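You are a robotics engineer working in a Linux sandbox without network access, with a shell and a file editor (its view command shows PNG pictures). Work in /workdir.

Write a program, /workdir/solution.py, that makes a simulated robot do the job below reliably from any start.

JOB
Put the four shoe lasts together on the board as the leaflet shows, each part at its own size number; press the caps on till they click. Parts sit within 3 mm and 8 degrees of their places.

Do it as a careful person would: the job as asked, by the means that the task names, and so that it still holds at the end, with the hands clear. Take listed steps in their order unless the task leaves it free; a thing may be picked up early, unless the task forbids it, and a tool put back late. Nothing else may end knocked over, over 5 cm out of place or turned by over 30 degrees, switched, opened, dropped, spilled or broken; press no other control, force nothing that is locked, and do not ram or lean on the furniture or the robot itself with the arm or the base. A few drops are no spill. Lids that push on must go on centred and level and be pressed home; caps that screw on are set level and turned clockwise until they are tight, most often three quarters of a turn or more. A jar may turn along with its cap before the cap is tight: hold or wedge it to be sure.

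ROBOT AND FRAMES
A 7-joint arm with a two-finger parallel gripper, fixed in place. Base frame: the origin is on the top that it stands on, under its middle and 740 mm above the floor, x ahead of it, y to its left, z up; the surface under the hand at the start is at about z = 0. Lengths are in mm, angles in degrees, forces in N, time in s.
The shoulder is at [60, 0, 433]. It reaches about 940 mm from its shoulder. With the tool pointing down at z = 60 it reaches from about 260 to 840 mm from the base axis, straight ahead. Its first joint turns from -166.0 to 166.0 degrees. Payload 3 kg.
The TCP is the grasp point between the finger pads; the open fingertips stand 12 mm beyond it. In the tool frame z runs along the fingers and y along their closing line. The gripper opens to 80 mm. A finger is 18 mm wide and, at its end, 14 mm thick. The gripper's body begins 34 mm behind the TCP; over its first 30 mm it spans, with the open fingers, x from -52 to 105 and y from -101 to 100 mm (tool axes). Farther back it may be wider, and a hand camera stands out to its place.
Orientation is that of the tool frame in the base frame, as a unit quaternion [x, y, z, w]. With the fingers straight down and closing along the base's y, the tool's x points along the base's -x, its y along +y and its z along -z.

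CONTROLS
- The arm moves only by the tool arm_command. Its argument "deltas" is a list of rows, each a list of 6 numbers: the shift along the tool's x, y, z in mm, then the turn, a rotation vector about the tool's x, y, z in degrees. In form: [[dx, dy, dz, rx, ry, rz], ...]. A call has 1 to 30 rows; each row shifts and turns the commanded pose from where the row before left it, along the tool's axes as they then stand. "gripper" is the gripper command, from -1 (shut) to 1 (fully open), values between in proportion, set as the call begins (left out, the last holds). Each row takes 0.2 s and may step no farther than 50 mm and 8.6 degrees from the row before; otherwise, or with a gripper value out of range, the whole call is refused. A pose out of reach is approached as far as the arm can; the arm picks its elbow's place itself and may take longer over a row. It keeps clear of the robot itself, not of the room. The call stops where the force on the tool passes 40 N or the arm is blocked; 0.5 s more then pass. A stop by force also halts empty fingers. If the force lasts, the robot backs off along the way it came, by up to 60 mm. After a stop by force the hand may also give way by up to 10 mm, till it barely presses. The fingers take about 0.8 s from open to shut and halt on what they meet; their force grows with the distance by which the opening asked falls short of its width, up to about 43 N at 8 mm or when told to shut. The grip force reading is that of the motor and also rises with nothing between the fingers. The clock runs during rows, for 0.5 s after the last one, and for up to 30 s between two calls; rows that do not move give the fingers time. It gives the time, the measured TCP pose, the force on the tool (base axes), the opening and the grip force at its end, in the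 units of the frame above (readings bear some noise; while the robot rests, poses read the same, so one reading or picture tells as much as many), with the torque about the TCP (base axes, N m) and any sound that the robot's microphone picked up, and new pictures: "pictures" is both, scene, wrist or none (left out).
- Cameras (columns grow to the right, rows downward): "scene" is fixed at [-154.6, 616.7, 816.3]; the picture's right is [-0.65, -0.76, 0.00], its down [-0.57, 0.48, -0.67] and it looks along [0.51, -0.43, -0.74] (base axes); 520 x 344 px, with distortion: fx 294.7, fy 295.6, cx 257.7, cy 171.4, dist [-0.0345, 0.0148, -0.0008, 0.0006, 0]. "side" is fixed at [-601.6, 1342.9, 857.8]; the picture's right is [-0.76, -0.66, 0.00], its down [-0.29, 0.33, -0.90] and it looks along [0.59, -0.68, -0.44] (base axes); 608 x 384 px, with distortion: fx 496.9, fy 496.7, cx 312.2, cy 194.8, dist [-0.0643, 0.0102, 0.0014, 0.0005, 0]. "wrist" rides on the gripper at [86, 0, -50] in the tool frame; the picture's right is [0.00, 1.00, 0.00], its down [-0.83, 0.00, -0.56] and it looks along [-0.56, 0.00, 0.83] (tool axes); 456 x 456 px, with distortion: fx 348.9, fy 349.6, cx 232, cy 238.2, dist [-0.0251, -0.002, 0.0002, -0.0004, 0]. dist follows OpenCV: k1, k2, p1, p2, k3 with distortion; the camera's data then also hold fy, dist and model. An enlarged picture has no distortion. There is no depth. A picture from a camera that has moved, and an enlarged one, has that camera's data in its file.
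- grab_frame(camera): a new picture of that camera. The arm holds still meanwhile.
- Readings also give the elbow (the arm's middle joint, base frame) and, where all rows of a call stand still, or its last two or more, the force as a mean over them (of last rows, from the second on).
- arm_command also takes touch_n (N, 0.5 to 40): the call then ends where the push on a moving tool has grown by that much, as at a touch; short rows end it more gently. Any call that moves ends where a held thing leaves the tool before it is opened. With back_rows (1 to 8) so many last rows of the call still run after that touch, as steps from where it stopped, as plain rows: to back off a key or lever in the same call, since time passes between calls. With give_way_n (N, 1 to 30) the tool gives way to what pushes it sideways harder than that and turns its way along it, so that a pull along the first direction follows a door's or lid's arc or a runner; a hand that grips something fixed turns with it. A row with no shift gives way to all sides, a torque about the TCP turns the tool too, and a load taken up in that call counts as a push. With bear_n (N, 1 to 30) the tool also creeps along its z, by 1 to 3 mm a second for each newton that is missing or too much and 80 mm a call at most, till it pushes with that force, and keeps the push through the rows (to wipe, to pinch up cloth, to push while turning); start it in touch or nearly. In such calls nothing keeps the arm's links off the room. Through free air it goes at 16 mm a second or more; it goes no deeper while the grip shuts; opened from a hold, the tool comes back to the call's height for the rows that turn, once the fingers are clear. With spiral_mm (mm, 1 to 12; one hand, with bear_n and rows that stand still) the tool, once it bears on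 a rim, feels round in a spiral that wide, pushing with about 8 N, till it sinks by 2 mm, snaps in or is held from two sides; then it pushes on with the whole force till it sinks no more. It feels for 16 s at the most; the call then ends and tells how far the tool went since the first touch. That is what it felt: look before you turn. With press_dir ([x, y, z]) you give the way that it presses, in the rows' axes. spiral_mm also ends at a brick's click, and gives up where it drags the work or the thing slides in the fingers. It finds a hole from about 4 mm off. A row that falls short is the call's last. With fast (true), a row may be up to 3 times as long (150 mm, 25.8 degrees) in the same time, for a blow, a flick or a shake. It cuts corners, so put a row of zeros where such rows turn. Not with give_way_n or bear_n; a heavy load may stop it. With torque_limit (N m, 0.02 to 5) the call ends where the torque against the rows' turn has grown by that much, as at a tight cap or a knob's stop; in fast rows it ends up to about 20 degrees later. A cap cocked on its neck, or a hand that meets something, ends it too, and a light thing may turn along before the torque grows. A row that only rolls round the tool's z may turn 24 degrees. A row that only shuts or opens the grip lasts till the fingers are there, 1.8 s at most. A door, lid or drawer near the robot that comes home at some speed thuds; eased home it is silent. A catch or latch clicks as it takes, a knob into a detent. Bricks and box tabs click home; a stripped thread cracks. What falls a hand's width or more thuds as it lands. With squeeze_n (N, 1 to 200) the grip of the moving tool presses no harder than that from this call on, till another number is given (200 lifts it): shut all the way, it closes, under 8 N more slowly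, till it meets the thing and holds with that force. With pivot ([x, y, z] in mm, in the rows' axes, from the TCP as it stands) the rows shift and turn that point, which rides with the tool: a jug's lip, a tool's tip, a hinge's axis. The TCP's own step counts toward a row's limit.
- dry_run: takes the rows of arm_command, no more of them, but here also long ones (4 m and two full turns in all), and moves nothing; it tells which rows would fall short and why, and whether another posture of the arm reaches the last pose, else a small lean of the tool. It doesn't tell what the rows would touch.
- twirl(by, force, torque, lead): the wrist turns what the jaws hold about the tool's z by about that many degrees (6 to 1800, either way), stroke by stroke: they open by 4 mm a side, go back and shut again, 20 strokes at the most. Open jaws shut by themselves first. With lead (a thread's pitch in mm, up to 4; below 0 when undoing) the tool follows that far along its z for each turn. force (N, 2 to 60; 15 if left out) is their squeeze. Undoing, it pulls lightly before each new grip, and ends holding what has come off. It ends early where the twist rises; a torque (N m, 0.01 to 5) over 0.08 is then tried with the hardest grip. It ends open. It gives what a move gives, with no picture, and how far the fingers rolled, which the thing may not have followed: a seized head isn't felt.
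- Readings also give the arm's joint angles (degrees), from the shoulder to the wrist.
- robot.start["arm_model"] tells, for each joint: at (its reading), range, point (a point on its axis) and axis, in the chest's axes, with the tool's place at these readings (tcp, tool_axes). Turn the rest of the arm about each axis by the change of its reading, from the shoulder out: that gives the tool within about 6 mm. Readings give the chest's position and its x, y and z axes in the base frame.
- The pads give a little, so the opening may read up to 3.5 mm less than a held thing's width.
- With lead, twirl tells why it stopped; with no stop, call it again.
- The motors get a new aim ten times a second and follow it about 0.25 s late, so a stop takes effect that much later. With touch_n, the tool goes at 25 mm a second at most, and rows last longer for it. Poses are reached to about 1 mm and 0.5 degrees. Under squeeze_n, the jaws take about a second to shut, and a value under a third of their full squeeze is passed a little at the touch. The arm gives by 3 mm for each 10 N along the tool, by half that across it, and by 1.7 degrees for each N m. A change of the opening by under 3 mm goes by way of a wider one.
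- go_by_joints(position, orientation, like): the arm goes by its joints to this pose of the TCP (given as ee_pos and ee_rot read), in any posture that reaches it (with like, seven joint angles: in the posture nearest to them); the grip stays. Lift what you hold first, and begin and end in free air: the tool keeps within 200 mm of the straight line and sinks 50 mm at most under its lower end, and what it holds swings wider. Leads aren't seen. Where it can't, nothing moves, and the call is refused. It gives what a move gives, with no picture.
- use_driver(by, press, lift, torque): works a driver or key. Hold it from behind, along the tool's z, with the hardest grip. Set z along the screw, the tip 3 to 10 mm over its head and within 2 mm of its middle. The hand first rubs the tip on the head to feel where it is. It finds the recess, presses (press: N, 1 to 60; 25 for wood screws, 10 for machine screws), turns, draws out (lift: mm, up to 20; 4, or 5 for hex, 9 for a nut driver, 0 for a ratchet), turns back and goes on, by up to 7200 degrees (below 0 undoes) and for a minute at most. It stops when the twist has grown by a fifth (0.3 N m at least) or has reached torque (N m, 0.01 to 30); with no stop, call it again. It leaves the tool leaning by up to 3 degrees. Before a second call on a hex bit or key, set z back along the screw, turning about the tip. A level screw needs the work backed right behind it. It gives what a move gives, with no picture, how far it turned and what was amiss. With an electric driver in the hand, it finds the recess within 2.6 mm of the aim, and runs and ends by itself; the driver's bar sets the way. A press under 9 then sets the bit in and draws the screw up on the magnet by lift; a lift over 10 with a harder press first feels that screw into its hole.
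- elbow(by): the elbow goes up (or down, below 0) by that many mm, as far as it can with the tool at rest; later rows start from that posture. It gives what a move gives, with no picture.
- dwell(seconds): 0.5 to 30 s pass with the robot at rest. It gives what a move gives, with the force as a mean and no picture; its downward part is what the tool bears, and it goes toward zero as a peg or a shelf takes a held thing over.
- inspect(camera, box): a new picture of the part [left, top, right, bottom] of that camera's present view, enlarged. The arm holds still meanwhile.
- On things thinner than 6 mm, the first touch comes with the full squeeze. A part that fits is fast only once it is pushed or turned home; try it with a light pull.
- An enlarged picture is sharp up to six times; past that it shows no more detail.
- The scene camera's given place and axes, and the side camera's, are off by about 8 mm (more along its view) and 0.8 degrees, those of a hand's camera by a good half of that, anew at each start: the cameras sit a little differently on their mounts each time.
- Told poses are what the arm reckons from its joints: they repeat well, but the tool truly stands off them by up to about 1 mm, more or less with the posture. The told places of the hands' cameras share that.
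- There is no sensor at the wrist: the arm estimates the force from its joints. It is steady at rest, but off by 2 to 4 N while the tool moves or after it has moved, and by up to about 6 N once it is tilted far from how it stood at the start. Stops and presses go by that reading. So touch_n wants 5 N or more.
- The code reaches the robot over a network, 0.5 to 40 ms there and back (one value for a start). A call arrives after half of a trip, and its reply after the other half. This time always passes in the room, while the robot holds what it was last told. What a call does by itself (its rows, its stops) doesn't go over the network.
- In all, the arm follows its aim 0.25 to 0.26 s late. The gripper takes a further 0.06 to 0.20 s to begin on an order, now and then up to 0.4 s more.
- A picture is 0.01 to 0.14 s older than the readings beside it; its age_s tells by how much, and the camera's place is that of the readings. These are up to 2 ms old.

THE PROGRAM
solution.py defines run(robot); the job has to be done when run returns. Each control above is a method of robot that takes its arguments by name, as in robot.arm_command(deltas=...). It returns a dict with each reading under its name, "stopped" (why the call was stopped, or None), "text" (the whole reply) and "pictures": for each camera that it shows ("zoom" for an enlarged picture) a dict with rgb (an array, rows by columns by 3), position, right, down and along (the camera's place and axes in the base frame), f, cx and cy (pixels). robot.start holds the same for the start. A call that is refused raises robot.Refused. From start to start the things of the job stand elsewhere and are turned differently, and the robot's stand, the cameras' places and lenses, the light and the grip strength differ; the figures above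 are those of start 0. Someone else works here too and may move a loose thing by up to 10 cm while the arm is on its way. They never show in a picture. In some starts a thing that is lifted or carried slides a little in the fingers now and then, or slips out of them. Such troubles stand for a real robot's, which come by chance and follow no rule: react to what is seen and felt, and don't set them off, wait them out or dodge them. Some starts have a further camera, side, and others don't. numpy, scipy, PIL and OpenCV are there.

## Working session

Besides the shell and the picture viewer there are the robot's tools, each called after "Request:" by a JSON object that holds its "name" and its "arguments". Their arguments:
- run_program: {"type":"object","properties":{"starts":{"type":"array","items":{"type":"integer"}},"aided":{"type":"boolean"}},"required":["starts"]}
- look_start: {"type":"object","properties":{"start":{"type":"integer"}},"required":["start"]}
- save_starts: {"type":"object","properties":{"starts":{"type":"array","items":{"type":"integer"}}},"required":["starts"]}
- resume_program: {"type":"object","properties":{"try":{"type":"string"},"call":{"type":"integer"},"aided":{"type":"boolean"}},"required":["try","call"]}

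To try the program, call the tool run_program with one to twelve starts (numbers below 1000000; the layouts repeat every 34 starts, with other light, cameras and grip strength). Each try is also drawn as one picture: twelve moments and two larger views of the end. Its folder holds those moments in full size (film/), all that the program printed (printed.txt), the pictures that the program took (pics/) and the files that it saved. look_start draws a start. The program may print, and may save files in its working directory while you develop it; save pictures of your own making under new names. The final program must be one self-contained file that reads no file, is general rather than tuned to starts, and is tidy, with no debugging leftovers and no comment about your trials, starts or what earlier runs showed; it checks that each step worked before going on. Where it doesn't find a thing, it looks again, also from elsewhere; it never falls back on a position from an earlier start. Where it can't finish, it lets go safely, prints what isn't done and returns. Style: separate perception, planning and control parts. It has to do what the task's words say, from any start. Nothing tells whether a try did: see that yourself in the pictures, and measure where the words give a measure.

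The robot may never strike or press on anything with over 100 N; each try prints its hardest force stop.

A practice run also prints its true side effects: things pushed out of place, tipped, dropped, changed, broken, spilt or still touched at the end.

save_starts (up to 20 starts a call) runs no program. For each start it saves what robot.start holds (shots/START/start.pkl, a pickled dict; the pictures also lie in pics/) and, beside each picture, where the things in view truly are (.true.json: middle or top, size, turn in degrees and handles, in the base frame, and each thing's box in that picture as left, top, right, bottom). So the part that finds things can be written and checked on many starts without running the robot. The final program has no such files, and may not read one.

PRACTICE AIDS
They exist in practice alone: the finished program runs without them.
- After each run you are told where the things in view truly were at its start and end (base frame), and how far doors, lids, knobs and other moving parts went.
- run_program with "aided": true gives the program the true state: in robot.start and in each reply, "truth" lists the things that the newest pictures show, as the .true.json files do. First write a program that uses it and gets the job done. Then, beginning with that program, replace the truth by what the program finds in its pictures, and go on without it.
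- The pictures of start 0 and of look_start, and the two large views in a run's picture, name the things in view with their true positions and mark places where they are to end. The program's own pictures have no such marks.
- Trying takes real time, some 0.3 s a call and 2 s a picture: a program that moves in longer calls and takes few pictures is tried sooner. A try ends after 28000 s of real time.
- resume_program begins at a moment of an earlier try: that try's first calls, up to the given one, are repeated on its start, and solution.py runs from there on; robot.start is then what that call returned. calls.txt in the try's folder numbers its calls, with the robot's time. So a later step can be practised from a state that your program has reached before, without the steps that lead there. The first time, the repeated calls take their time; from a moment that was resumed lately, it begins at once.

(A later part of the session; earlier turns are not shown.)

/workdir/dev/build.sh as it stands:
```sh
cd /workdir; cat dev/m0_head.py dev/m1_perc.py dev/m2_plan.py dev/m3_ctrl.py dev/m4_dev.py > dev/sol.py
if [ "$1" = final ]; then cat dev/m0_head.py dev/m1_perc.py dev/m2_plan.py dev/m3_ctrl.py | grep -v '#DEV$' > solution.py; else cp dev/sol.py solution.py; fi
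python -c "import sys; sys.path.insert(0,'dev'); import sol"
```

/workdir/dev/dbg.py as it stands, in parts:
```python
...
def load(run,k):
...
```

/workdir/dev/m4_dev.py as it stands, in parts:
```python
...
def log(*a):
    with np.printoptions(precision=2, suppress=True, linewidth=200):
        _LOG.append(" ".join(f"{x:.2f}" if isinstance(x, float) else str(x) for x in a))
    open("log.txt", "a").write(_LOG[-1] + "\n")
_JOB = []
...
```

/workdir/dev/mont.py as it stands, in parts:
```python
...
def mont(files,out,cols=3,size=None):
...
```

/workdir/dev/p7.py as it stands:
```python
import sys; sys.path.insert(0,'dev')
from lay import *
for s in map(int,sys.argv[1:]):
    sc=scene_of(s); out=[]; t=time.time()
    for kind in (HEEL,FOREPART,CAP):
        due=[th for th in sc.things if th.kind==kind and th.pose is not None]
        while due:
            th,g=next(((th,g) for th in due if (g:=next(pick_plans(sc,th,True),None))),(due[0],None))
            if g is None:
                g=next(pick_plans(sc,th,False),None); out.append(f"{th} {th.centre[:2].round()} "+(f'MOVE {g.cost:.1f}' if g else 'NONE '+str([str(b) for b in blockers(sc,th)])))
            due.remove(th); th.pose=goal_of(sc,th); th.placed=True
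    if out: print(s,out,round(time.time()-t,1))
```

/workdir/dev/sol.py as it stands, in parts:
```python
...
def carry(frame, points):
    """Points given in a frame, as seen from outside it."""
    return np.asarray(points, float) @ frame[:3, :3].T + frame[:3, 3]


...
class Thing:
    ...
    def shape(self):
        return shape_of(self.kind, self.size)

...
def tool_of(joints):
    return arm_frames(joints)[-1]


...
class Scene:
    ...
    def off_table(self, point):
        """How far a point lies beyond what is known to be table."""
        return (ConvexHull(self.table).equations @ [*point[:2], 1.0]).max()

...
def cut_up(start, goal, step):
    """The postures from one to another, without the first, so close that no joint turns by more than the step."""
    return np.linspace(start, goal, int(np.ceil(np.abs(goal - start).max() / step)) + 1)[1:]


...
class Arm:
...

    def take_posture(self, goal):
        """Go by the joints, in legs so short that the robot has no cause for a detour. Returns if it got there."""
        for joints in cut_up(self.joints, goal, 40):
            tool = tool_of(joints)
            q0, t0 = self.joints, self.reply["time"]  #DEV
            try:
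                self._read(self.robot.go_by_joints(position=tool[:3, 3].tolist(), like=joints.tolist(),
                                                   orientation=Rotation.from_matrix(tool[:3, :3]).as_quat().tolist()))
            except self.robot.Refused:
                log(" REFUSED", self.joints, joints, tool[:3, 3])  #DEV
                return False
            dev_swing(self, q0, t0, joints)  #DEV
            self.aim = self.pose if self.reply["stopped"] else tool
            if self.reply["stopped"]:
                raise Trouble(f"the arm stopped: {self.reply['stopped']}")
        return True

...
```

Request:
{"name": "run_program", "arguments": {"starts": [3423,3424,3425,3426,3427,3428,3429,3430,3431,3432,3433,3434]}}

```text
start 3423: the program ran to its end; ended at 394 s after 343 calls; force stops 0; side effects: none; picture: runs/042_start3423/film.png
truly, at the start (base frame, mm): heel block middle [13.0, -284.0, 30.0], turned 17.0 degrees; last forepart middle [525.0, 90.0, 25.0], turned -64.0 degrees; heel block middle [584.0, 17.0, 32.0], turned -5.0 degrees; last forepart middle [150.0, -461.0, 27.0], turned 81.0 degrees; heel block middle [-78.0, -483.0, 33.0], turned -138.0 degrees; last forepart middle [721.0, -82.0, 28.0], turned 9.0 degrees; heel block middle [588.0, 180.0, 35.0], turned 60.0 degrees; last forepart middle [29.0, -566.0, 30.0], turned -14.0 degrees; size cap middle [415.0, 117.0, 6.0], turned 26.0 degrees; size cap middle [69.0, -245.0, 6.0], turned -116.0 degrees; size cap middle [140.0, -320.0, 6.0], turned 104.0 degrees; size cap middle [678.0, 265.0, 6.0], turned -57.0 degrees
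truly, at the end (base frame, mm): heel block middle [464.0, -85.0, 44.0], turned -134.0 degrees; last forepart middle [418.0, -38.0, 39.0], turned -135.0 degrees; heel block middle [401.0, -152.0, 46.0], turned -134.0 degrees; last forepart middle [349.0, -100.0, 41.0], turned -134.0 degrees; heel block middle [338.0, -218.0, 47.0], turned -135.0 degrees; last forepart middle [283.0, -162.0, 42.0], turned -135.0 degrees; heel block middle [275.0, -286.0, 49.0], turned -135.0 degrees; last forepart middle [215.0, -224.0, 44.0], turned -135.0 degrees; size cap middle [468.0, -89.0, 75.0], turned 21.0 degrees; size cap middle [405.0, -156.0, 78.0], turned -162.0 degrees; size cap middle [342.0, -223.0, 81.0], turned 169.0 degrees; size cap middle [280.0, -291.0, 84.0], turned 102.0 degrees; leaflet middle [497.0, -322.0, 133.0], turned -136.0 degrees
All four lasts are together.

start 3424: the program ran to its end; ended at 644 s after 534 calls; force stops 0; side effects: none; picture: runs/042_start3424/film.png
truly, at the start (base frame, mm): heel block middle [26.0, -637.0, 30.0], turned -131.0 degrees; last forepart middle [411.0, -7.0, 25.0], turned 56.0 degrees; heel block middle [304.0, 114.0, 32.0], turned 37.0 degrees; last forepart middle [61.0, -533.0, 27.0], turned -3.0 degrees; heel block middle [-2.0, -392.0, 33.0], turned 34.0 degrees; last forepart middle [633.0, -151.0, 28.0], turned -65.0 degrees; heel block middle [582.0, 40.0, 35.0], turned 2.0 degrees; last forepart middle [-187.0, -298.0, 30.0], turned 165.0 degrees; size cap middle [439.0, 68.0, 6.0], turned -15.0 degrees; size cap middle [8.0, -321.0, 6.0], turned -174.0 degrees; size cap middle [-91.0, -542.0, 6.0], turned -108.0 degrees; size cap middle [663.0, 15.0, 6.0], turned 0.0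 degrees; leaflet middle [433.0, -392.0, 133.0], turned -139.0 degrees
truly, at the end (base frame, mm): heel block middle [393.0, -156.0, 44.0], turned -134.0 degrees; last forepart middle [348.0, -108.0, 39.0], turned -136.0 degrees; heel block middle [330.0, -222.0, 46.0], turned -135.0 degrees; last forepart middle [280.0, -169.0, 41.0], turned -137.0 degrees; heel block middle [267.0, -290.0, 47.0], turned -135.0 degrees; last forepart middle [213.0, -233.0, 42.0], turned -135.0 degrees; heel block middle [203.0, -356.0, 49.0], turned -135.0 degrees; last forepart middle [144.0, -294.0, 44.0], turned -136.0 degrees; size cap middle [397.0, -160.0, 75.0], turned 161.0 degrees; size cap middle [334.0, -227.0, 78.0], turned 81.0 degrees; size cap middle [272.0, -294.0, 81.0], turned 27.0 degrees; size cap middle [208.0, -361.0, 84.0], turned 147.0 degrees; leaflet middle [433.0, -392.0, 133.0], turned -139.0 degrees
heel 21: it does not sit at its place
forepart 23: it has shifted in the fingers
All four lasts are together.

start 3425: the program ran to its end; ended at 566 s after 469 calls; force stops 0; side effects: none; picture: runs/042_start3425/film.png
truly, at the start (base frame, mm): heel block middle [98.0, -270.0, 30.0], turned 123.0 degrees; last forepart middle [188.0, 433.0, 25.0], turned -138.0 degrees; heel block middle [258.0, 567.0, 32.0], turned 121.0 degrees; last forepart middle [424.0, -453.0, 27.0], turned 98.0 degrees; heel block middle [295.0, -341.0, 33.0], turned -22.0 degrees; last forepart middle [333.0, 455.0, 28.0], turned 124.0 degrees; heel block middle [44.0, 301.0, 35.0], turned -50.0 degrees; last forepart middle [283.0, -186.0, 30.0], turned 101.0 degrees; size cap middle [125.0, 323.0, 6.0], turned 7.0 degrees; size cap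 middle [402.0, -209.0, 6.0], turned -122.0 degrees; size cap middle [188.0, -177.0, 6.0], turned -122.0 degrees; size cap middle [356.0, 545.0, 6.0], turned 112.0 degrees
truly, at the end (base frame, mm): heel block middle [338.0, 218.0, 44.0], turned -89.0 degrees; last forepart middle [271.0, 219.0, 39.0], turned -90.0 degrees; heel block middle [340.0, 126.0, 46.0], turned -90.0 degrees; last forepart middle [269.0, 127.0, 41.0], turned -90.0 degrees; heel block middle [343.0, 34.0, 47.0], turned -90.0 degrees; last forepart middle [264.0, 35.0, 42.0], turned -90.0 degrees; heel block middle [346.0, -58.0, 49.0], turned -90.0 degrees; last forepart middle [260.0, -58.0, 44.0], turned -89.0 degrees; size cap middle [343.0, 218.0, 75.0], turned 118.0 degrees; size cap middle [346.0, 126.0, 78.0], turned -142.0 degrees; size cap middle [350.0, 34.0, 81.0], turned -44.0 degrees; size cap middle [353.0, -58.0, 84.0], turned 52.0 degrees; leaflet middle [520.0, 99.0, 133.0], turned -92.0 degrees
heel 27: it has shifted in the fingers
heel 27: the arm stopped: stopped in row 5: the held thing left the tool; the commanded pose is now the measured one
All four lasts are together.

start 3426: the program ran to its end; ended at 450 s after 384 calls; force stops 0; side effects: none; picture: runs/042_start3426/film.png
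truly, at the start (base frame, mm): heel block middle [132.0, -235.0, 30.0], turned 65.0 degrees; last forepart middle [296.0, 357.0, 25.0], turned -172.0 degrees; heel block middle [500.0, 433.0, 32.0], turned -57.0 degrees; last forepart middle [394.0, -379.0, 27.0], turned 46.0 degrees; heel block middle [496.0, -236.0, 33.0], turned 95.0 degrees; last forepart middle [488.0, 548.0, 28.0], turned -111.0 degrees; heel block middle [232.0, 547.0, 35.0], turned 86.0 degrees; last forepart middle [337.0, -247.0, 30.0], turned 131.0 degrees; size cap middle [55.0, 258.0, 6.0], turned 125.0 degrees; size cap middle [435.0, -291.0, 6.0], turned -123.0 degrees; size cap middle [581.0, -188.0, 6.0], turned 119.0 degrees; size cap middle [433.0, 300.0, 6.0], turned -125.0 degrees; leaflet middle [600.0, 61.0, 133.0], turned -91.0 degrees
truly, at the end (base frame, mm): heel block middle [388.0, 218.0, 44.0], turned -90.0 degrees; last forepart middle [322.0, 220.0, 39.0], turned -90.0 degrees; heel block middle [391.0, 126.0, 46.0], turned -90.0 degrees; last forepart middle [318.0, 127.0, 41.0], turned -90.0 degrees; heel block middle [393.0, 34.0, 47.0], turned -89.0 degrees; last forepart middle [315.0, 34.0, 42.0], turned -90.0 degrees; heel block middle [396.0, -58.0, 49.0], turned -89.0 degrees; last forepart middle [310.0, -57.0, 44.0], turned -90.0 degrees; size cap middle [393.0, 218.0, 75.0], turned -146.0 degrees; size cap middle [397.0, 126.0, 78.0], turned 177.0 degrees; size cap middle [400.0, 34.0, 81.0], turned 61.0 degrees; size cap middle [403.0, -58.0, 84.0], turned 5.0 degrees; leaflet middle [600.0, 61.0, 133.0], turned -91.0 degrees
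cap 25: something is in the way
All four lasts are together.

start 3427: the program ran to its end; ended at 405 s after 354 calls; force stops 0; side effects: none; picture: runs/042_start3427/film.png
truly, at the start (base frame, mm): heel block middle [388.0, -410.0, 30.0], turned 62.0 degrees; last forepart middle [420.0, 424.0, 25.0], turned 162.0 degrees; heel block middle [142.0, 449.0, 32.0], turned 44.0 degrees; last forepart middle [365.0, -243.0, 27.0], turned -34.0 degrees; heel block middle [259.0, -131.0, 33.0], turned 102.0 degrees; last forepart middle [272.0, 511.0, 28.0], turned 15.0 degrees; heel block middle [295.0, 644.0, 35.0], turned 156.0 degrees; last forepart middle [137.0, -207.0, 30.0], turned -167.0 degrees; size cap middle [487.0, 446.0, 6.0], turned 107.0 degrees; size cap middle [277.0, -323.0, 6.0], turned -46.0 degrees; size cap middle [483.0, -136.0, 6.0], turned 1.0 degrees; size cap middle [564.0, 480.0, 6.0], turned -88.0 degrees
truly, at the end (base frame, mm): heel block middle [389.0, 268.0, 44.0], turned -90.0 degrees; last forepart middle [322.0, 269.0, 39.0], turned -90.0 degrees; heel block middle [390.0, 176.0, 46.0], turned -90.0 degrees; last forepart middle [318.0, 177.0, 41.0], turned -90.0 degrees; heel block middle [394.0, 84.0, 47.0], turned -90.0 degrees; last forepart middle [314.0, 85.0, 42.0], turned -90.0 degrees; heel block middle [396.0, -8.0, 49.0], turned -90.0 degrees; last forepart middle [310.0, -7.0, 44.0], turned -90.0 degrees; size cap middle [394.0, 268.0, 75.0], turned 49.0 degrees; size cap middle [396.0, 176.0, 78.0], turned -106.0 degrees; size cap middle [400.0, 84.0, 81.0], turned -49.0 degrees; size cap middle [403.0, -8.0, 84.0], turned -78.0 degrees; leaflet middle [590.0, 132.0, 133.0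], turned -90.0 degrees
All four lasts are together.

start 3428: the program ran to its end; ended at 446 s after 381 calls; force stops 0; side effects: none; picture: runs/042_start3428/film.png
truly, at the start (base frame, mm): heel block middle [376.0, -107.0, 30.0], turned -141.0 degrees; last forepart middle [-24.0, 398.0, 25.0], turned -137.0 degrees; heel block middle [-44.0, 275.0, 32.0], turned 70.0 degrees; last forepart middle [562.0, 32.0, 27.0], turned -113.0 degrees; heel block middle [252.0, -67.0, 33.0], turned 80.0 degrees; last forepart middle [-98.0, 611.0, 28.0], turned 131.0 degrees; heel block middle [-11.0, 532.0, 35.0], turned 114.0 degrees; last forepart middle [448.0, 122.0, 30.0], turned -25.0 degrees; size cap middle [72.0, 516.0, 6.0], turned 171.0 degrees; size cap middle [571.0, 131.0, 6.0], turned -5.0 degrees; size cap middle [454.0, -182.0, 6.0], turned 74.0 degrees; size cap middle [171.0, 690.0, 6.0], turned 35.0 degrees; leaflet middle [395.0, 439.0, 133.0], turned -46.0 degrees
truly, at the end (base frame, mm): heel block middle [155.0, 393.0, 44.0], turned -45.0 degrees; last forepart middle [109.0, 347.0, 39.0], turned -45.0 degrees; heel block middle [222.0, 330.0, 46.0], turned -45.0 degrees; last forepart middle [170.0, 279.0, 41.0], turned -44.0 degrees; heel block middle [290.0, 267.0, 47.0], turned -45.0 degrees; last forepart middle [233.0, 213.0, 42.0], turned -45.0 degrees; heel block middle [356.0, 204.0, 49.0], turned -45.0 degrees; last forepart middle [295.0, 144.0, 44.0], turned -44.0 degrees; size cap middle [159.0, 397.0, 75.0], turned 105.0 degrees; size cap middle [226.0, 334.0, 78.0], turned -91.0 degrees; size cap middle [294.0, 272.0, 81.0], turned -132.0 degrees; size cap middle [361.0, 209.0, 84.0], turned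 -99.0 degrees; leaflet middle [395.0, 439.0, 133.0], turned -46.0 degrees
All four lasts are together.

start 3429: the program ran to its end; ended at 454 s after 395 calls; force stops 0; side effects: none; picture: runs/042_start3429/film.png
truly, at the start (base frame, mm): heel block middle [144.0, -374.0, 30.0], turned 20.0 degrees; last forepart middle [447.0, 298.0, 25.0], turned 91.0 degrees; heel block middle [152.0, 315.0, 32.0], turned 132.0 degrees; last forepart middle [262.0, -481.0, 27.0], turned -134.0 degrees; heel block middle [336.0, -311.0, 33.0], turned 74.0 degrees; last forepart middle [410.0, 419.0, 28.0], turned 88.0 degrees; heel block middle [289.0, 346.0, 35.0], turned 148.0 degrees; last forepart middle [294.0, -228.0, 30.0], turned -86.0 degrees; size cap middle [518.0, 358.0, 6.0], turned -66.0 degrees; size cap middle [588.0, -272.0, 6.0], turned -45.0 degrees; size cap middle [465.0, -279.0, 6.0], turned 144.0 degrees; size cap middle [367.0, 257.0, 6.0], turned 99.0 degrees; leaflet middle [582.0, 2.0, 133.0], turned -93.0 degrees
truly, at the end (base frame, mm): heel block middle [388.0, 168.0, 44.0], turned -90.0 degrees; last forepart middle [322.0, 169.0, 39.0], turned -90.0 degrees; heel block middle [390.0, 76.0, 46.0], turned -90.0 degrees; last forepart middle [318.0, 78.0, 41.0], turned -90.0 degrees; heel block middle [394.0, -16.0, 47.0], turned -90.0 degrees; last forepart middle [314.0, -15.0, 42.0], turned -90.0 degrees; heel block middle [396.0, -108.0, 49.0], turned -90.0 degrees; last forepart middle [309.0, -107.0, 44.0], turned -89.0 degrees; size cap middle [394.0, 168.0, 75.0], turned 104.0 degrees; size cap middle [396.0, 76.0, 78.0], turned -60.0 degrees; size cap middle [400.0, -16.0, 81.0], turned 33.0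 degrees; size cap middle [403.0, -108.0, 84.0], turned 158.0 degrees; leaflet middle [582.0, 2.0, 133.0], turned -93.0 degrees
heel 21: it is not between the fingers
All four lasts are together.

start 3430: the program ran to its end; ended at 606 s after 512 calls; force stops 0; side effects: ls heel23 on the floor; picture: runs/042_start3430/film.png
truly, at the start (base frame, mm): heel block middle [416.0, -180.0, 30.0], turned -64.0 degrees; last forepart middle [157.0, 347.0, 25.0], turned 78.0 degrees; heel block middle [-85.0, 304.0, 32.0], turned -147.0 degrees; last forepart middle [682.0, -138.0, 27.0], turned -102.0 degrees; heel block middle [318.0, -159.0, 33.0], turned -79.0 degrees; last forepart middle [209.0, 471.0, 28.0], turned 104.0 degrees; heel block middle [127.0, 553.0, 35.0], turned 85.0 degrees; last forepart middle [573.0, -6.0, 30.0], turned 168.0 degrees; size cap middle [393.0, -311.0, 6.0], turned -102.0 degrees; size cap middle [548.0, -115.0, 6.0], turned 40.0 degrees
truly, at the end (base frame, mm): heel block middle [226.0, 252.0, 44.0], turned -45.0 degrees; last forepart middle [178.0, 206.0, 39.0], turned -45.0 degrees; last forepart middle [682.0, -138.0, 27.0], turned -102.0 degrees; heel block middle [360.0, 126.0, 47.0], turned -45.0 degrees; last forepart middle [304.0, 71.0, 42.0], turned -45.0 degrees; heel block middle [427.0, 63.0, 49.0], turned -46.0 degrees; last forepart middle [365.0, 2.0, 44.0], turned -44.0 degrees; size cap middle [393.0, -311.0, 6.0], turned -102.0 degrees; size cap middle [365.0, 131.0, 81.0], turned 64.0 degrees; size cap middle [432.0, 68.0, 84.0], turned 121.0 degrees; leaflet middle [467.0, 297.0, 133.0], turned -45.0 degrees
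heel 23: the arm stopped: stopped in row 17: the held thing left the tool; the commanded pose is now the measured one
heel 23: it was not found
heel 23: it was not found
Not done: heel 23, forepart 23, cap 23

start 3431: the program ran to its end; ended at 380 s after 349 calls; force stops 0; side effects: none; picture: runs/042_start3431/film.png
truly, at the start (base frame, mm): heel block middle [124.0, -429.0, 30.0], turned -28.0 degrees; last forepart middle [419.0, 468.0, 25.0], turned -137.0 degrees; heel block middle [408.0, 267.0, 32.0], turned -23.0 degrees; last forepart middle [382.0, -398.0, 27.0], turned 161.0 degrees; heel block middle [258.0, -484.0, 33.0], turned -100.0 degrees; last forepart middle [517.0, 294.0, 28.0], turned 37.0 degrees; heel block middle [143.0, 396.0, 35.0], turned -176.0 degrees; last forepart middle [449.0, -296.0, 30.0], turned -92.0 degrees; size cap middle [258.0, 284.0, 6.0], turned 69.0 degrees; size cap middle [239.0, -283.0, 6.0], turned 103.0 degrees; size cap middle [348.0, -306.0, 6.0], turned 23.0 degrees; size cap middle [337.0, 199.0, 6.0], turned 144.0 degrees; leaflet middle [597.0, -19.0, 133.0], turned -92.0 degrees
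truly, at the end (base frame, mm): heel block middle [388.0, 118.0, 44.0], turned -90.0 degrees; last forepart middle [322.0, 119.0, 39.0], turned -90.0 degrees; heel block middle [391.0, 26.0, 46.0], turned -90.0 degrees; last forepart middle [318.0, 27.0, 41.0], turned -90.0 degrees; heel block middle [393.0, -66.0, 47.0], turned -90.0 degrees; last forepart middle [313.0, -65.0, 42.0], turned -90.0 degrees; heel block middle [396.0, -158.0, 49.0], turned -91.0 degrees; last forepart middle [310.0, -157.0, 44.0], turned -89.0 degrees; size cap middle [393.0, 118.0, 75.0], turned 10.0 degrees; size cap middle [397.0, 26.0, 78.0], turned 163.0 degrees; size cap middle [400.0, -66.0, 81.0], turned 4.0 degrees; size cap middle [403.0, -158.0, 84.0], turned 84.0 degrees; leaflet middle [597.0, -19.0, 133.0], turned -92.0 degrees
All four lasts are together.

start 3432: the program ran to its end; ended at 482 s after 393 calls; force stops 0; side effects: none; picture: runs/042_start3432/film.png
truly, at the start (base frame, mm): heel block middle [591.0, -356.0, 30.0], turned -168.0 degrees; last forepart middle [479.0, 413.0, 25.0], turned 59.0 degrees; heel block middle [202.0, 413.0, 32.0], turned -48.0 degrees; last forepart middle [506.0, -562.0, 27.0], turned -86.0 degrees; heel block middle [135.0, -252.0, 33.0], turned -30.0 degrees; last forepart middle [448.0, 228.0, 28.0], turned -79.0 degrees; heel block middle [296.0, 321.0, 35.0], turned 166.0 degrees; last forepart middle [350.0, -400.0, 30.0], turned -7.0 degrees; size cap middle [223.0, 222.0, 6.0], turned -55.0 degrees; size cap middle [454.0, -352.0, 6.0], turned 27.0 degrees; size cap middle [398.0, -522.0, 6.0], turned 0.0 degrees; size cap middle [235.0, 155.0, 6.0], turned 160.0 degrees
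truly, at the end (base frame, mm): heel block middle [388.0, 68.0, 44.0], turned -90.0 degrees; last forepart middle [322.0, 69.0, 39.0], turned -90.0 degrees; heel block middle [391.0, -24.0, 46.0], turned -89.0 degrees; last forepart middle [318.0, -24.0, 41.0], turned -90.0 degrees; heel block middle [394.0, -116.0, 47.0], turned -90.0 degrees; last forepart middle [314.0, -114.0, 42.0], turned -90.0 degrees; heel block middle [396.0, -208.0, 49.0], turned -89.0 degrees; last forepart middle [310.0, -207.0, 44.0], turned -90.0 degrees; size cap middle [393.0, 68.0, 75.0], turned 76.0 degrees; size cap middle [397.0, -24.0, 78.0], turned -11.0 degrees; size cap middle [400.0, -116.0, 81.0], turned 40.0 degrees; size cap middle [403.0, -208.0, 84.0], turned -49.0 degrees; leaflet middle [597.0, -50.0, 133.0], turned -89.0 degrees
All four lasts are together.

start 3433: the program ran to its end; ended at 448 s after 387 calls; force stops 0; side effects: none; picture: runs/042_start3433/film.png
truly, at the start (base frame, mm): heel block middle [260.0, -277.0, 30.0], turned 159.0 degrees; last forepart middle [263.0, 304.0, 25.0], turned 71.0 degrees; heel block middle [477.0, 513.0, 32.0], turned 16.0 degrees; last forepart middle [183.0, -339.0, 27.0], turned 3.0 degrees; heel block middle [383.0, -265.0, 33.0], turned -142.0 degrees; last forepart middle [302.0, 399.0, 28.0], turned -84.0 degrees; heel block middle [303.0, 546.0, 35.0], turned -26.0 degrees; last forepart middle [410.0, -162.0, 30.0], turned 89.0 degrees; size cap middle [514.0, 423.0, 6.0], turned -85.0 degrees; size cap middle [550.0, -115.0, 6.0], turned 172.0 degrees; size cap middle [503.0, -301.0, 6.0], turned 173.0 degrees; size cap middle [60.0, 448.0, 6.0], turned -32.0 degrees;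 leaflet middle [580.0, 160.0, 133.0], turned -92.0 degrees
truly, at the end (base frame, mm): heel block middle [388.0, 218.0, 44.0], turned -90.0 degrees; last forepart middle [322.0, 219.0, 39.0], turned -90.0 degrees; heel block middle [390.0, 126.0, 46.0], turned -90.0 degrees; last forepart middle [318.0, 127.0, 41.0], turned -90.0 degrees; heel block middle [393.0, 34.0, 47.0], turned -90.0 degrees; last forepart middle [314.0, 35.0, 42.0], turned -90.0 degrees; heel block middle [396.0, -58.0, 49.0], turned -90.0 degrees; last forepart middle [310.0, -57.0, 44.0], turned -90.0 degrees; size cap middle [394.0, 218.0, 75.0], turned -57.0 degrees; size cap middle [396.0, 126.0, 78.0], turned 90.0 degrees; size cap middle [400.0, 34.0, 81.0], turned -77.0 degrees; size cap middle [403.0, -58.0, 84.0], turned 128.0 degrees; leaflet middle [580.0, 160.0, 133.0], turned -92.0 degrees
forepart 25: it is no longer where it was
All four lasts are together.

start 3434: the program ran to its end; ended at 478 s after 411 calls; force stops 0; side effects: none; picture: runs/042_start3434/film.png
truly, at the start (base frame, mm): heel block middle [416.0, -269.0, 30.0], turned -24.0 degrees; last forepart middle [297.0, 326.0, 25.0], turned 175.0 degrees; heel block middle [85.0, 460.0, 32.0], turned -32.0 degrees; last forepart middle [404.0, -376.0, 27.0], turned 5.0 degrees; heel block middle [301.0, -373.0, 33.0], turned 92.0 degrees; last forepart middle [492.0, 475.0, 28.0], turned 70.0 degrees; heel block middle [469.0, 338.0, 35.0], turned -80.0 degrees; last forepart middle [280.0, -186.0, 30.0], turned 102.0 degrees; size cap middle [323.0, 552.0, 6.0], turned -30.0 degrees; size cap middle [603.0, -262.0, 6.0], turned 25.0 degrees; size cap middle [337.0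, -262.0, 6.0], turned 104.0 degrees; size cap middle [72.0, 278.0, 6.0], turned 44.0 degrees; leaflet middle [591.0, 38.0, 133.0], turned -90.0 degrees
truly, at the end (base frame, mm): heel block middle [388.0, 218.0, 44.0], turned -90.0 degrees; last forepart middle [322.0, 220.0, 39.0], turned -90.0 degrees; heel block middle [391.0, 126.0, 46.0], turned -90.0 degrees; last forepart middle [319.0, 127.0, 41.0], turned -91.0 degrees; heel block middle [394.0, 34.0, 47.0], turned -90.0 degrees; last forepart middle [315.0, 36.0, 42.0], turned -90.0 degrees; heel block middle [397.0, -58.0, 49.0], turned -90.0 degrees; last forepart middle [311.0, -57.0, 44.0], turned -91.0 degrees; size cap middle [393.0, 218.0, 75.0], turned 128.0 degrees; size cap middle [397.0, 126.0, 78.0], turned 145.0 degrees; size cap middle [400.0, 34.0, 81.0], turned 174.0 degrees; size cap middle [404.0, -58.0, 84.0], turned 114.0 degrees; leaflet middle [591.0, 38.0, 133.0], turned -90.0 degrees
heel 27: the arm stopped: stopped in row 5: the held thing left the tool; the commanded pose is now the measured one
cap 21: the arm stopped: stopped in row 11: the held thing left the tool; the commanded pose is now the measured one
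All four lasts are together.
```

View /workdir/runs/042_start3430/film.png

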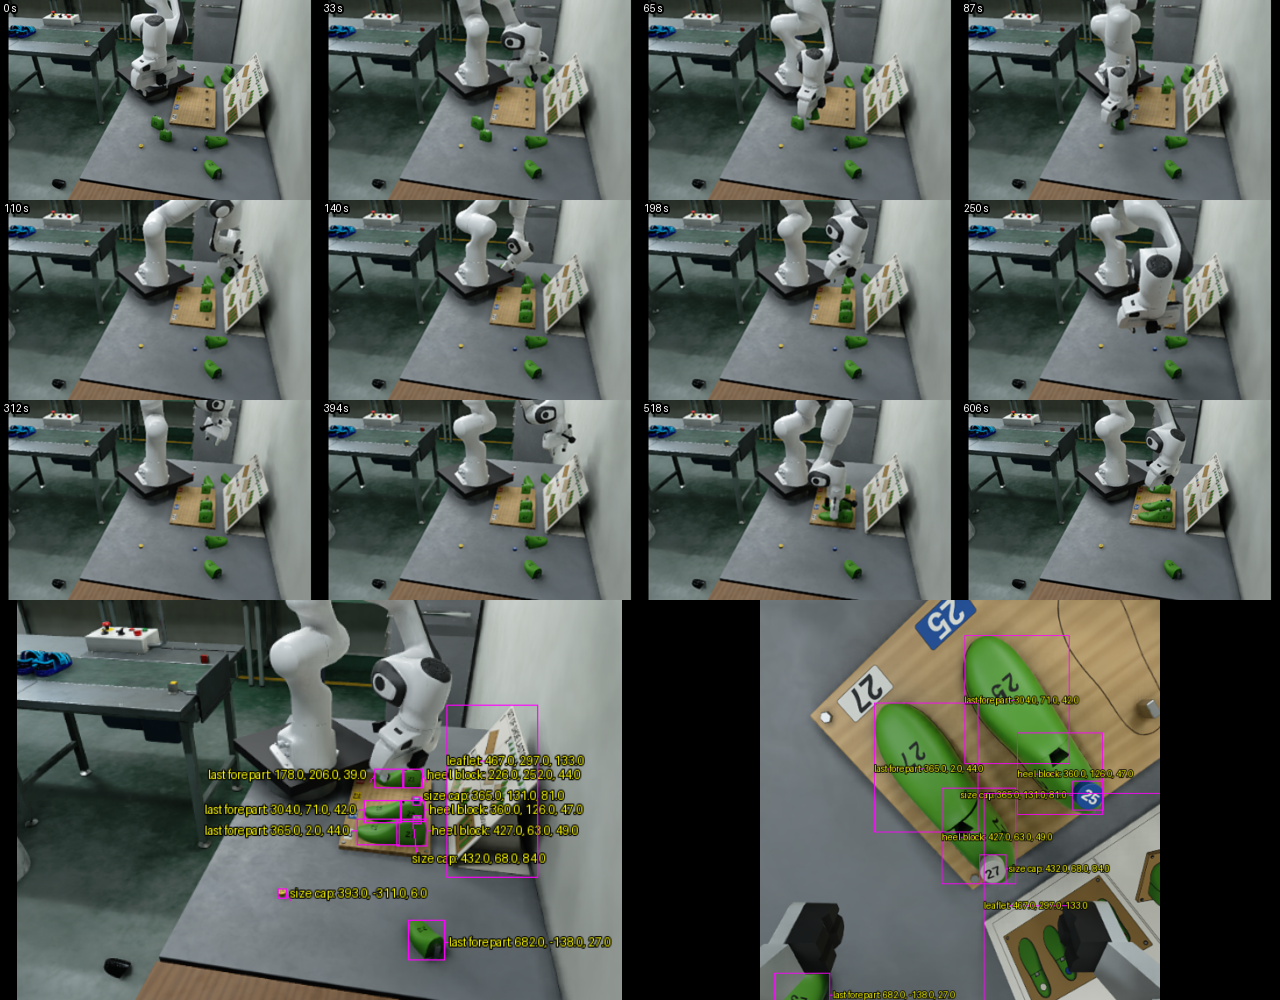

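```bash
cd /workdir && cat /tmp/p14.txt; sed -n 25,100p runs/042_start3430/calls.txt | tr '\n' ';'; echo; python - <<'EOF'
import json,glob
for f in sorted(glob.glob('/workdir/runs/042_start3430/pics/*wrist.json'))[10:32]:
    d=json.load(open(f)); print(f[-14:-5],[round(x) for x in d['position']],[round(x,2) for x in d['along']])
EOF
```

```text
34 lay 2 cap 21 board [32.  5.  6.] leaf 125.0 up [0. 0. 1.] [25]
[17, 52, 0] 1 of 70 34
25 36.0 s go_by_joints;26 36.1 s dry_run;27 38.7 s arm_command;28 38.7 s grab_frame;29 46.8 s dry_run;30 52.8 s arm_command;31 52.8 s dry_run;32 52.8 s grab_frame;33 54.2 s arm_command;34 55.4 s arm_command;35 58.9 s arm_command;36 59.0 s grab_frame;37 60.3 s arm_command;38 61.9 s arm_command;39 63.3 s go_by_joints;40 64.6 s go_by_joints;41 64.7 s dry_run;42 68.2 s arm_command;43 68.3 s dry_run;44 68.3 s grab_frame;45 69.5 s arm_command;46 69.5 s grab_frame;47 70.5 s arm_command;48 72.2 s arm_command;49 72.3 s grab_frame;50 73.2 s arm_command;51 74.4 s arm_command;52 75.7 s arm_command;53 75.8 s grab_frame;54 76.1 s dry_run;55 79.3 s arm_command;56 79.3 s dry_run;57 79.4 s grab_frame;58 80.6 s arm_command;59 81.7 s arm_command;60 85.2 s arm_command;61 85.3 s grab_frame;62 87.1 s arm_command;63 88.7 s arm_command;64 88.8 s dry_run;65 90.9 s arm_command;66 91.0 s dry_run;67 91.0 s grab_frame;68 92.2 s arm_command;69 92.2 s grab_frame;70 93.2 s arm_command;71 94.9 s arm_command;72 95.0 s grab_frame;73 95.9 s arm_command;74 97.1 s arm_command;75 98.4 s arm_command;76 98.4 s grab_frame;77 98.9 s dry_run;78 104.1 s arm_command;79 104.1 s dry_run;80 104.2 s grab_frame;81 105.3 s arm_command;82 106.5 s arm_command;83 110.0 s arm_command;84 110.1 s grab_frame;85 111.9 s arm_command;86 113.5 s arm_command;87 114.8 s go_by_joints;88 116.2 s go_by_joints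;89 116.3 s dry_run;90 121.3 s arm_command;91 121.3 s dry_run;92 121.4 s grab_frame;93 122.6 s arm_command;94 122.6 s grab_frame;95 123.6 s arm_command;96 125.3 s arm_command;97 125.3 s grab_frame;98 126.3 s arm_command;99 127.5 s arm_command;100 128.8 s arm_command;
033_wrist [419, 249, 270] [-0.4, -0.4, -0.83]
039_wrist [376, -199, 198] [0.3, 0.15, -0.94]
044_wrist [351, -211, 103] [0.29, 0.15, -0.95]
053_wrist [175, 201, 207] [0.24, 0.23, -0.94]
055_wrist [176, 201, 146] [0.23, 0.23, -0.95]
059_wrist [177, 202, 119] [0.22, 0.22, -0.95]
064_wrist [197, 220, 214] [0.22, 0.23, -0.95]
068_wrist [230, -177, 187] [0.56, 0.11, -0.82]
073_wrist [229, -176, 88] [0.55, 0.11, -0.83]
080_wrist [297, 61, 195] [0.4, 0.4, -0.83]
083_wrist [297, 61, 132] [0.39, 0.38, -0.84]
086_wrist [298, 62, 105] [0.39, 0.39, -0.84]
091_wrist [298, 62, 203] [0.38, 0.4, -0.83]
096_wrist [214, 543, 190] [-0.56, 0.05, -0.83]
101_wrist [215, 545, 90] [-0.56, 0.05, -0.82]
110_wrist [364, -2, 196] [0.4, 0.4, -0.83]
113_wrist [364, -1, 134] [0.39, 0.39, -0.83]
116_wrist [365, -1, 106] [0.39, 0.39, -0.83]
120_wrist [363, 1, 206] [0.39, 0.39, -0.84]
125_wrist [-47, 328, 185] [-0.15, -0.1, -0.98]
130_wrist [-108, 288, 118] [-0.16, -0.1, -0.98]
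133_wrist [-48, 328, 198] [-0.16, -0.1, -0.98]
```

```bash
cd /workdir && python - <<'EOF'
import json,glob
F=sorted(glob.glob('/workdir/runs/042_start3430/pics/*wrist.json'))
for f in F[29:42]:
    d=json.load(open(f)); print(f[-14:-5],[round(x) for x in d['position']],[round(x,2) for x in d['along']])
import sys; sys.path.insert(0,'dev'); from mont import mont
mont([f[:-4]+'png' for f in F[29:41]],'/tmp/m2.png',4,380)
EOF
sed -n 100,130p runs/042_start3430/calls.txt | tr '\n' ';'
```

```text
125_wrist [-47, 328, 185] [-0.15, -0.1, -0.98]
130_wrist [-108, 288, 118] [-0.16, -0.1, -0.98]
133_wrist [-48, 328, 198] [-0.16, -0.1, -0.98]
140_wrist [-114, 296, 382] [-0.17, -0.08, -0.98]
145_wrist [-112, 291, 379] [0.06, 0.04, -1.0]
148_wrist [-117, 299, 379] [0.07, 0.02, -1.0]
152_wrist [123, 330, 314] [-0.56, -0.06, -0.82]
155_wrist [-116, 295, 377] [0.07, 0.03, -1.0]
159_wrist [138, 363, 248] [-0.76, 0.0, -0.65]
164_wrist [112, 290, 358] [0.05, 0.32, -0.95]
167_wrist [285, 189, 360] [0.26, 0.21, -0.94]
171_wrist [355, 0, 358] [0.33, 0.0, -0.94]
174_wrist [285, -189, 359] [0.25, -0.21, -0.95]
100 128.8 s arm_command;101 128.8 s grab_frame;102 130.2 s dry_run;103 133.8 s arm_command;104 133.8 s dry_run;105 133.9 s grab_frame;106 135.3 s arm_command;107 136.4 s arm_command;108 139.9 s arm_command;109 140.0 s grab_frame;110 141.8 s arm_command;111 143.4 s arm_command;112 143.4 s grab_frame;113 145.2 s go_by_joints;114 146.7 s go_by_joints;115 151.4 s dry_run;116 155.1 s arm_command;117 156.1 s arm_command;118 156.1 s grab_frame;119 157.7 s arm_command;120 159.8 s dry_run;121 161.2 s arm_command;122 161.2 s grab_frame;123 164.2 s dry_run;124 165.5 s arm_command;125 165.6 s grab_frame;126 167.5 s dry_run;127 172.7 s arm_command;128 172.7 s grab_frame;129 173.1 s dry_run;130 178.6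 s arm_command;
```

View /tmp/m2.png

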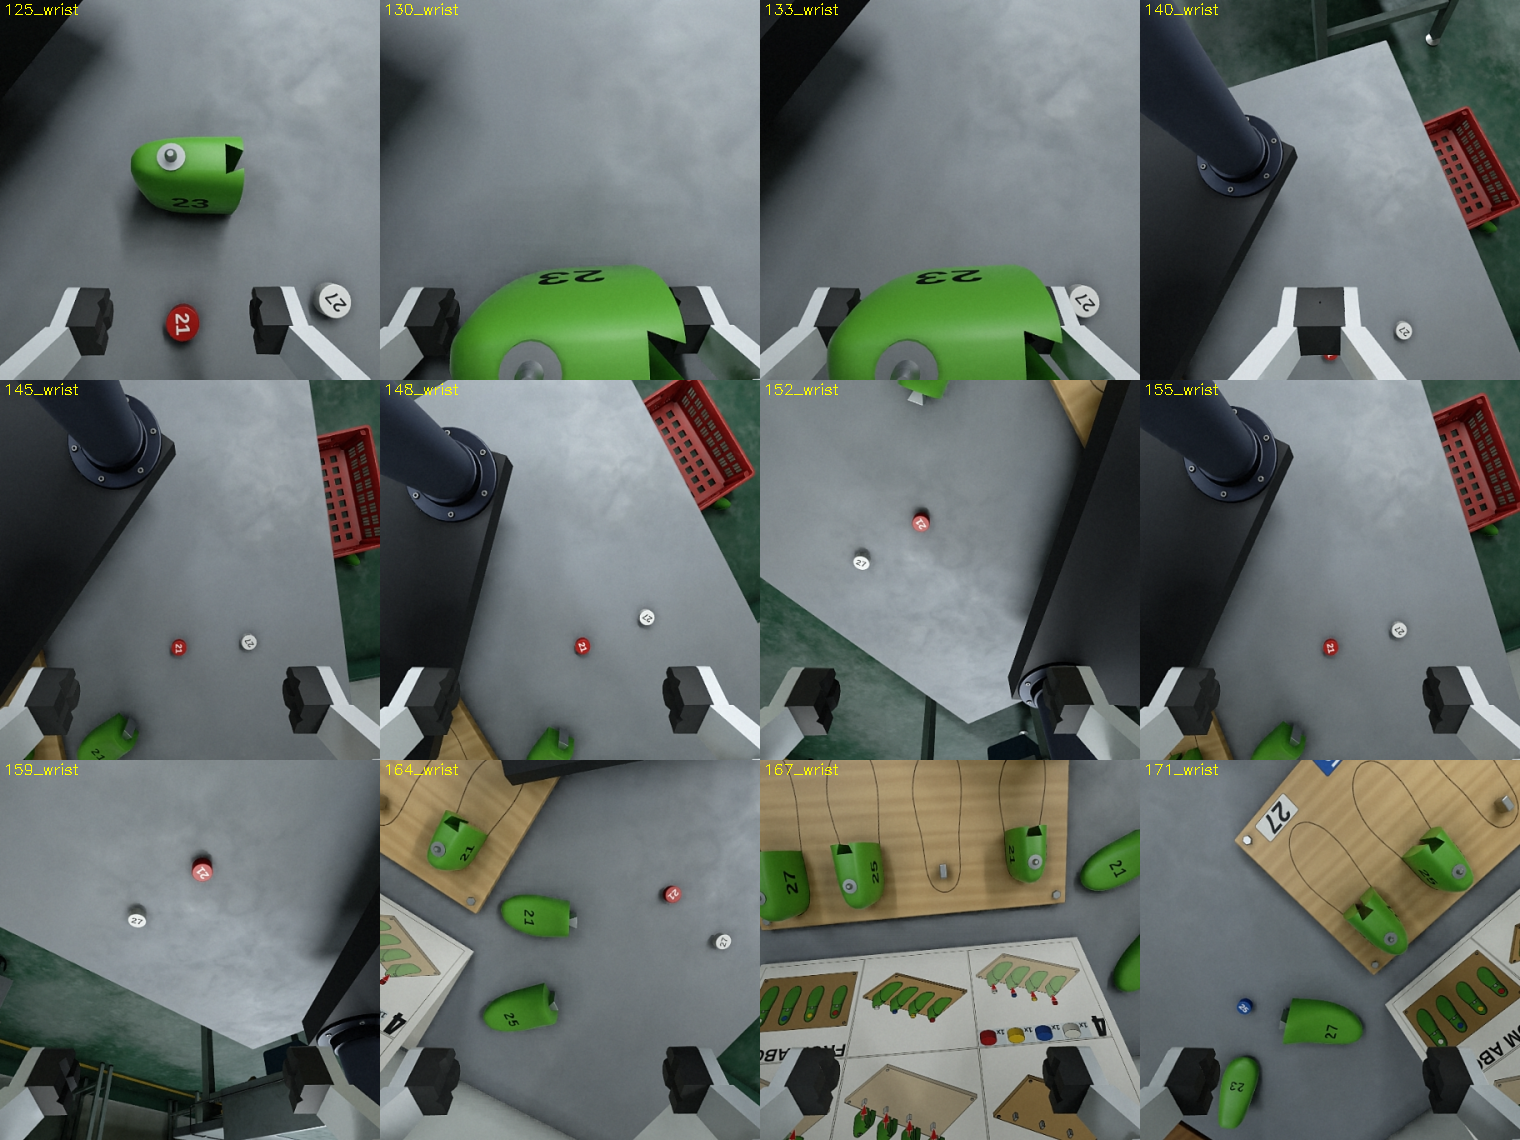

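```bash
cd /workdir && mkdir -p dev/old7 && cp dev/m[0-4]_*.py solution.py dev/old7/ && export OMP_NUM_THREADS=1 OPENBLAS_NUM_THREADS=1; (timeout 500 python dev/p7.py $(seq 0 2 33) > /tmp/a.txt 2>&1 & timeout 500 python dev/p7.py $(seq 1 2 33) > /tmp/b.txt 2>&1; wait); cat /tmp/a.txt /tmp/b.txt | cut -c1-200; echo; grep -l "set down" runs/*/log.txt | wc -l; for f in $(ls -d runs/03[0-3]_*/log.txt 2>/dev/null); do n=$(grep -c " set down" $f); [ $n -gt 0 ] && echo -n "$(basename $(dirname $f)):$n "; done
```

```text
2 ['heel 25 [587. 173.] MOVE 2.4'] 1.6
10 ['forepart 27 [ 374. -112.] MOVE 9.4'] 2.9
12 ['forepart 27 [ 366. -142.] MOVE 5.0', 'cap 23 [ 159. -143.] MOVE 5.6'] 7.7
18 ['heel 23 [220. 237.] MOVE 2.1', 'cap 27 [156.  74.] MOVE 9.7'] 9.8
20 ['forepart 25 [593. 411.] MOVE 5.5'] 2.2
22 ['forepart 23 [ 622. -322.] MOVE 8.8'] 3.7
28 ['heel 23 [-44. 275.] MOVE 2.8'] 2.2
30 ['heel 23 [-85. 304.] MOVE 2.0'] 3.2
32 ['heel 21 [ 591. -356.] MOVE 4.8'] 2.3
5 ['cap 27 [627. 418.] MOVE 3.1'] 5.1
7 ['forepart 27 [ 398. -214.] MOVE 5.6', 'cap 21 [159. 117.] MOVE 8.0'] 9.9
9 ['forepart 21 [-122.  327.] MOVE 1.3'] 2.9
13 ['heel 27 [187. 268.] MOVE 2.7', 'forepart 21 [615. 321.] MOVE 6.3'] 4.0
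15 ['forepart 27 [ 400. -222.] MOVE 5.5', 'cap 27 [155. 224.] MOVE 5.5'] 6.9
17 ['cap 27 [169. 151.] MOVE 3.2'] 5.2
29 ['cap 25 [ 588. -272.] MOVE 6.2'] 8.5
33 ['forepart 27 [ 414. -163.] MOVE 5.5'] 2.1

76
030_start206:1 030_start207:2 030_start209:1 030_start211:3 030_start213:1 030_start214:2 031_start216:2 031_start217:3 031_start219:1 031_start220:1 031_start221:5 031_start222:2 031_start223:1 031_start224:1 031_start226:1 
```

```bash
cd /workdir && cat >> dev/m4_dev.py <<'EOF'
def _trace(name):
    plain = getattr(Arm, name)
    def traced(self, way, **options):
        job = _JOB[0]; start = self.pose; q0 = self.joints; t0 = self.reply["time"]
        result = plain(self, way, **options)
        if job.held:
            tools = [tool_of(q) for q in cut_up(q0, way, 5)] if name == "take_posture" else way
            mass = np.array([carry(t @ job.in_hand, job.held.shape.mass) for t in [start] + list(tools)])
            if self.reply["time"] - t0 > 1.9 and np.ptp(mass[:, :2], axis=0).max() + abs(q0 - self.joints).max() > 40:
                log(" CARRY", name, job.held, f"{self.reply['time'] - t0:.1f}s", "z", int(mass[:, 2].max()), "mean", int(mass[:, 2].mean()), "off", int(max(job.scene.off_table(m) for m in mass)),
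                    "from", mass[0].round(), "to", mass[-1].round(), q0.round()[[2, 4, 6]], self.joints.round()[[2, 4, 6]])
        return result
    setattr(Arm, name, traced)
_trace("follow"); _trace("take_posture")
EOF
sh dev/build.sh
```

```text
(no output)
```

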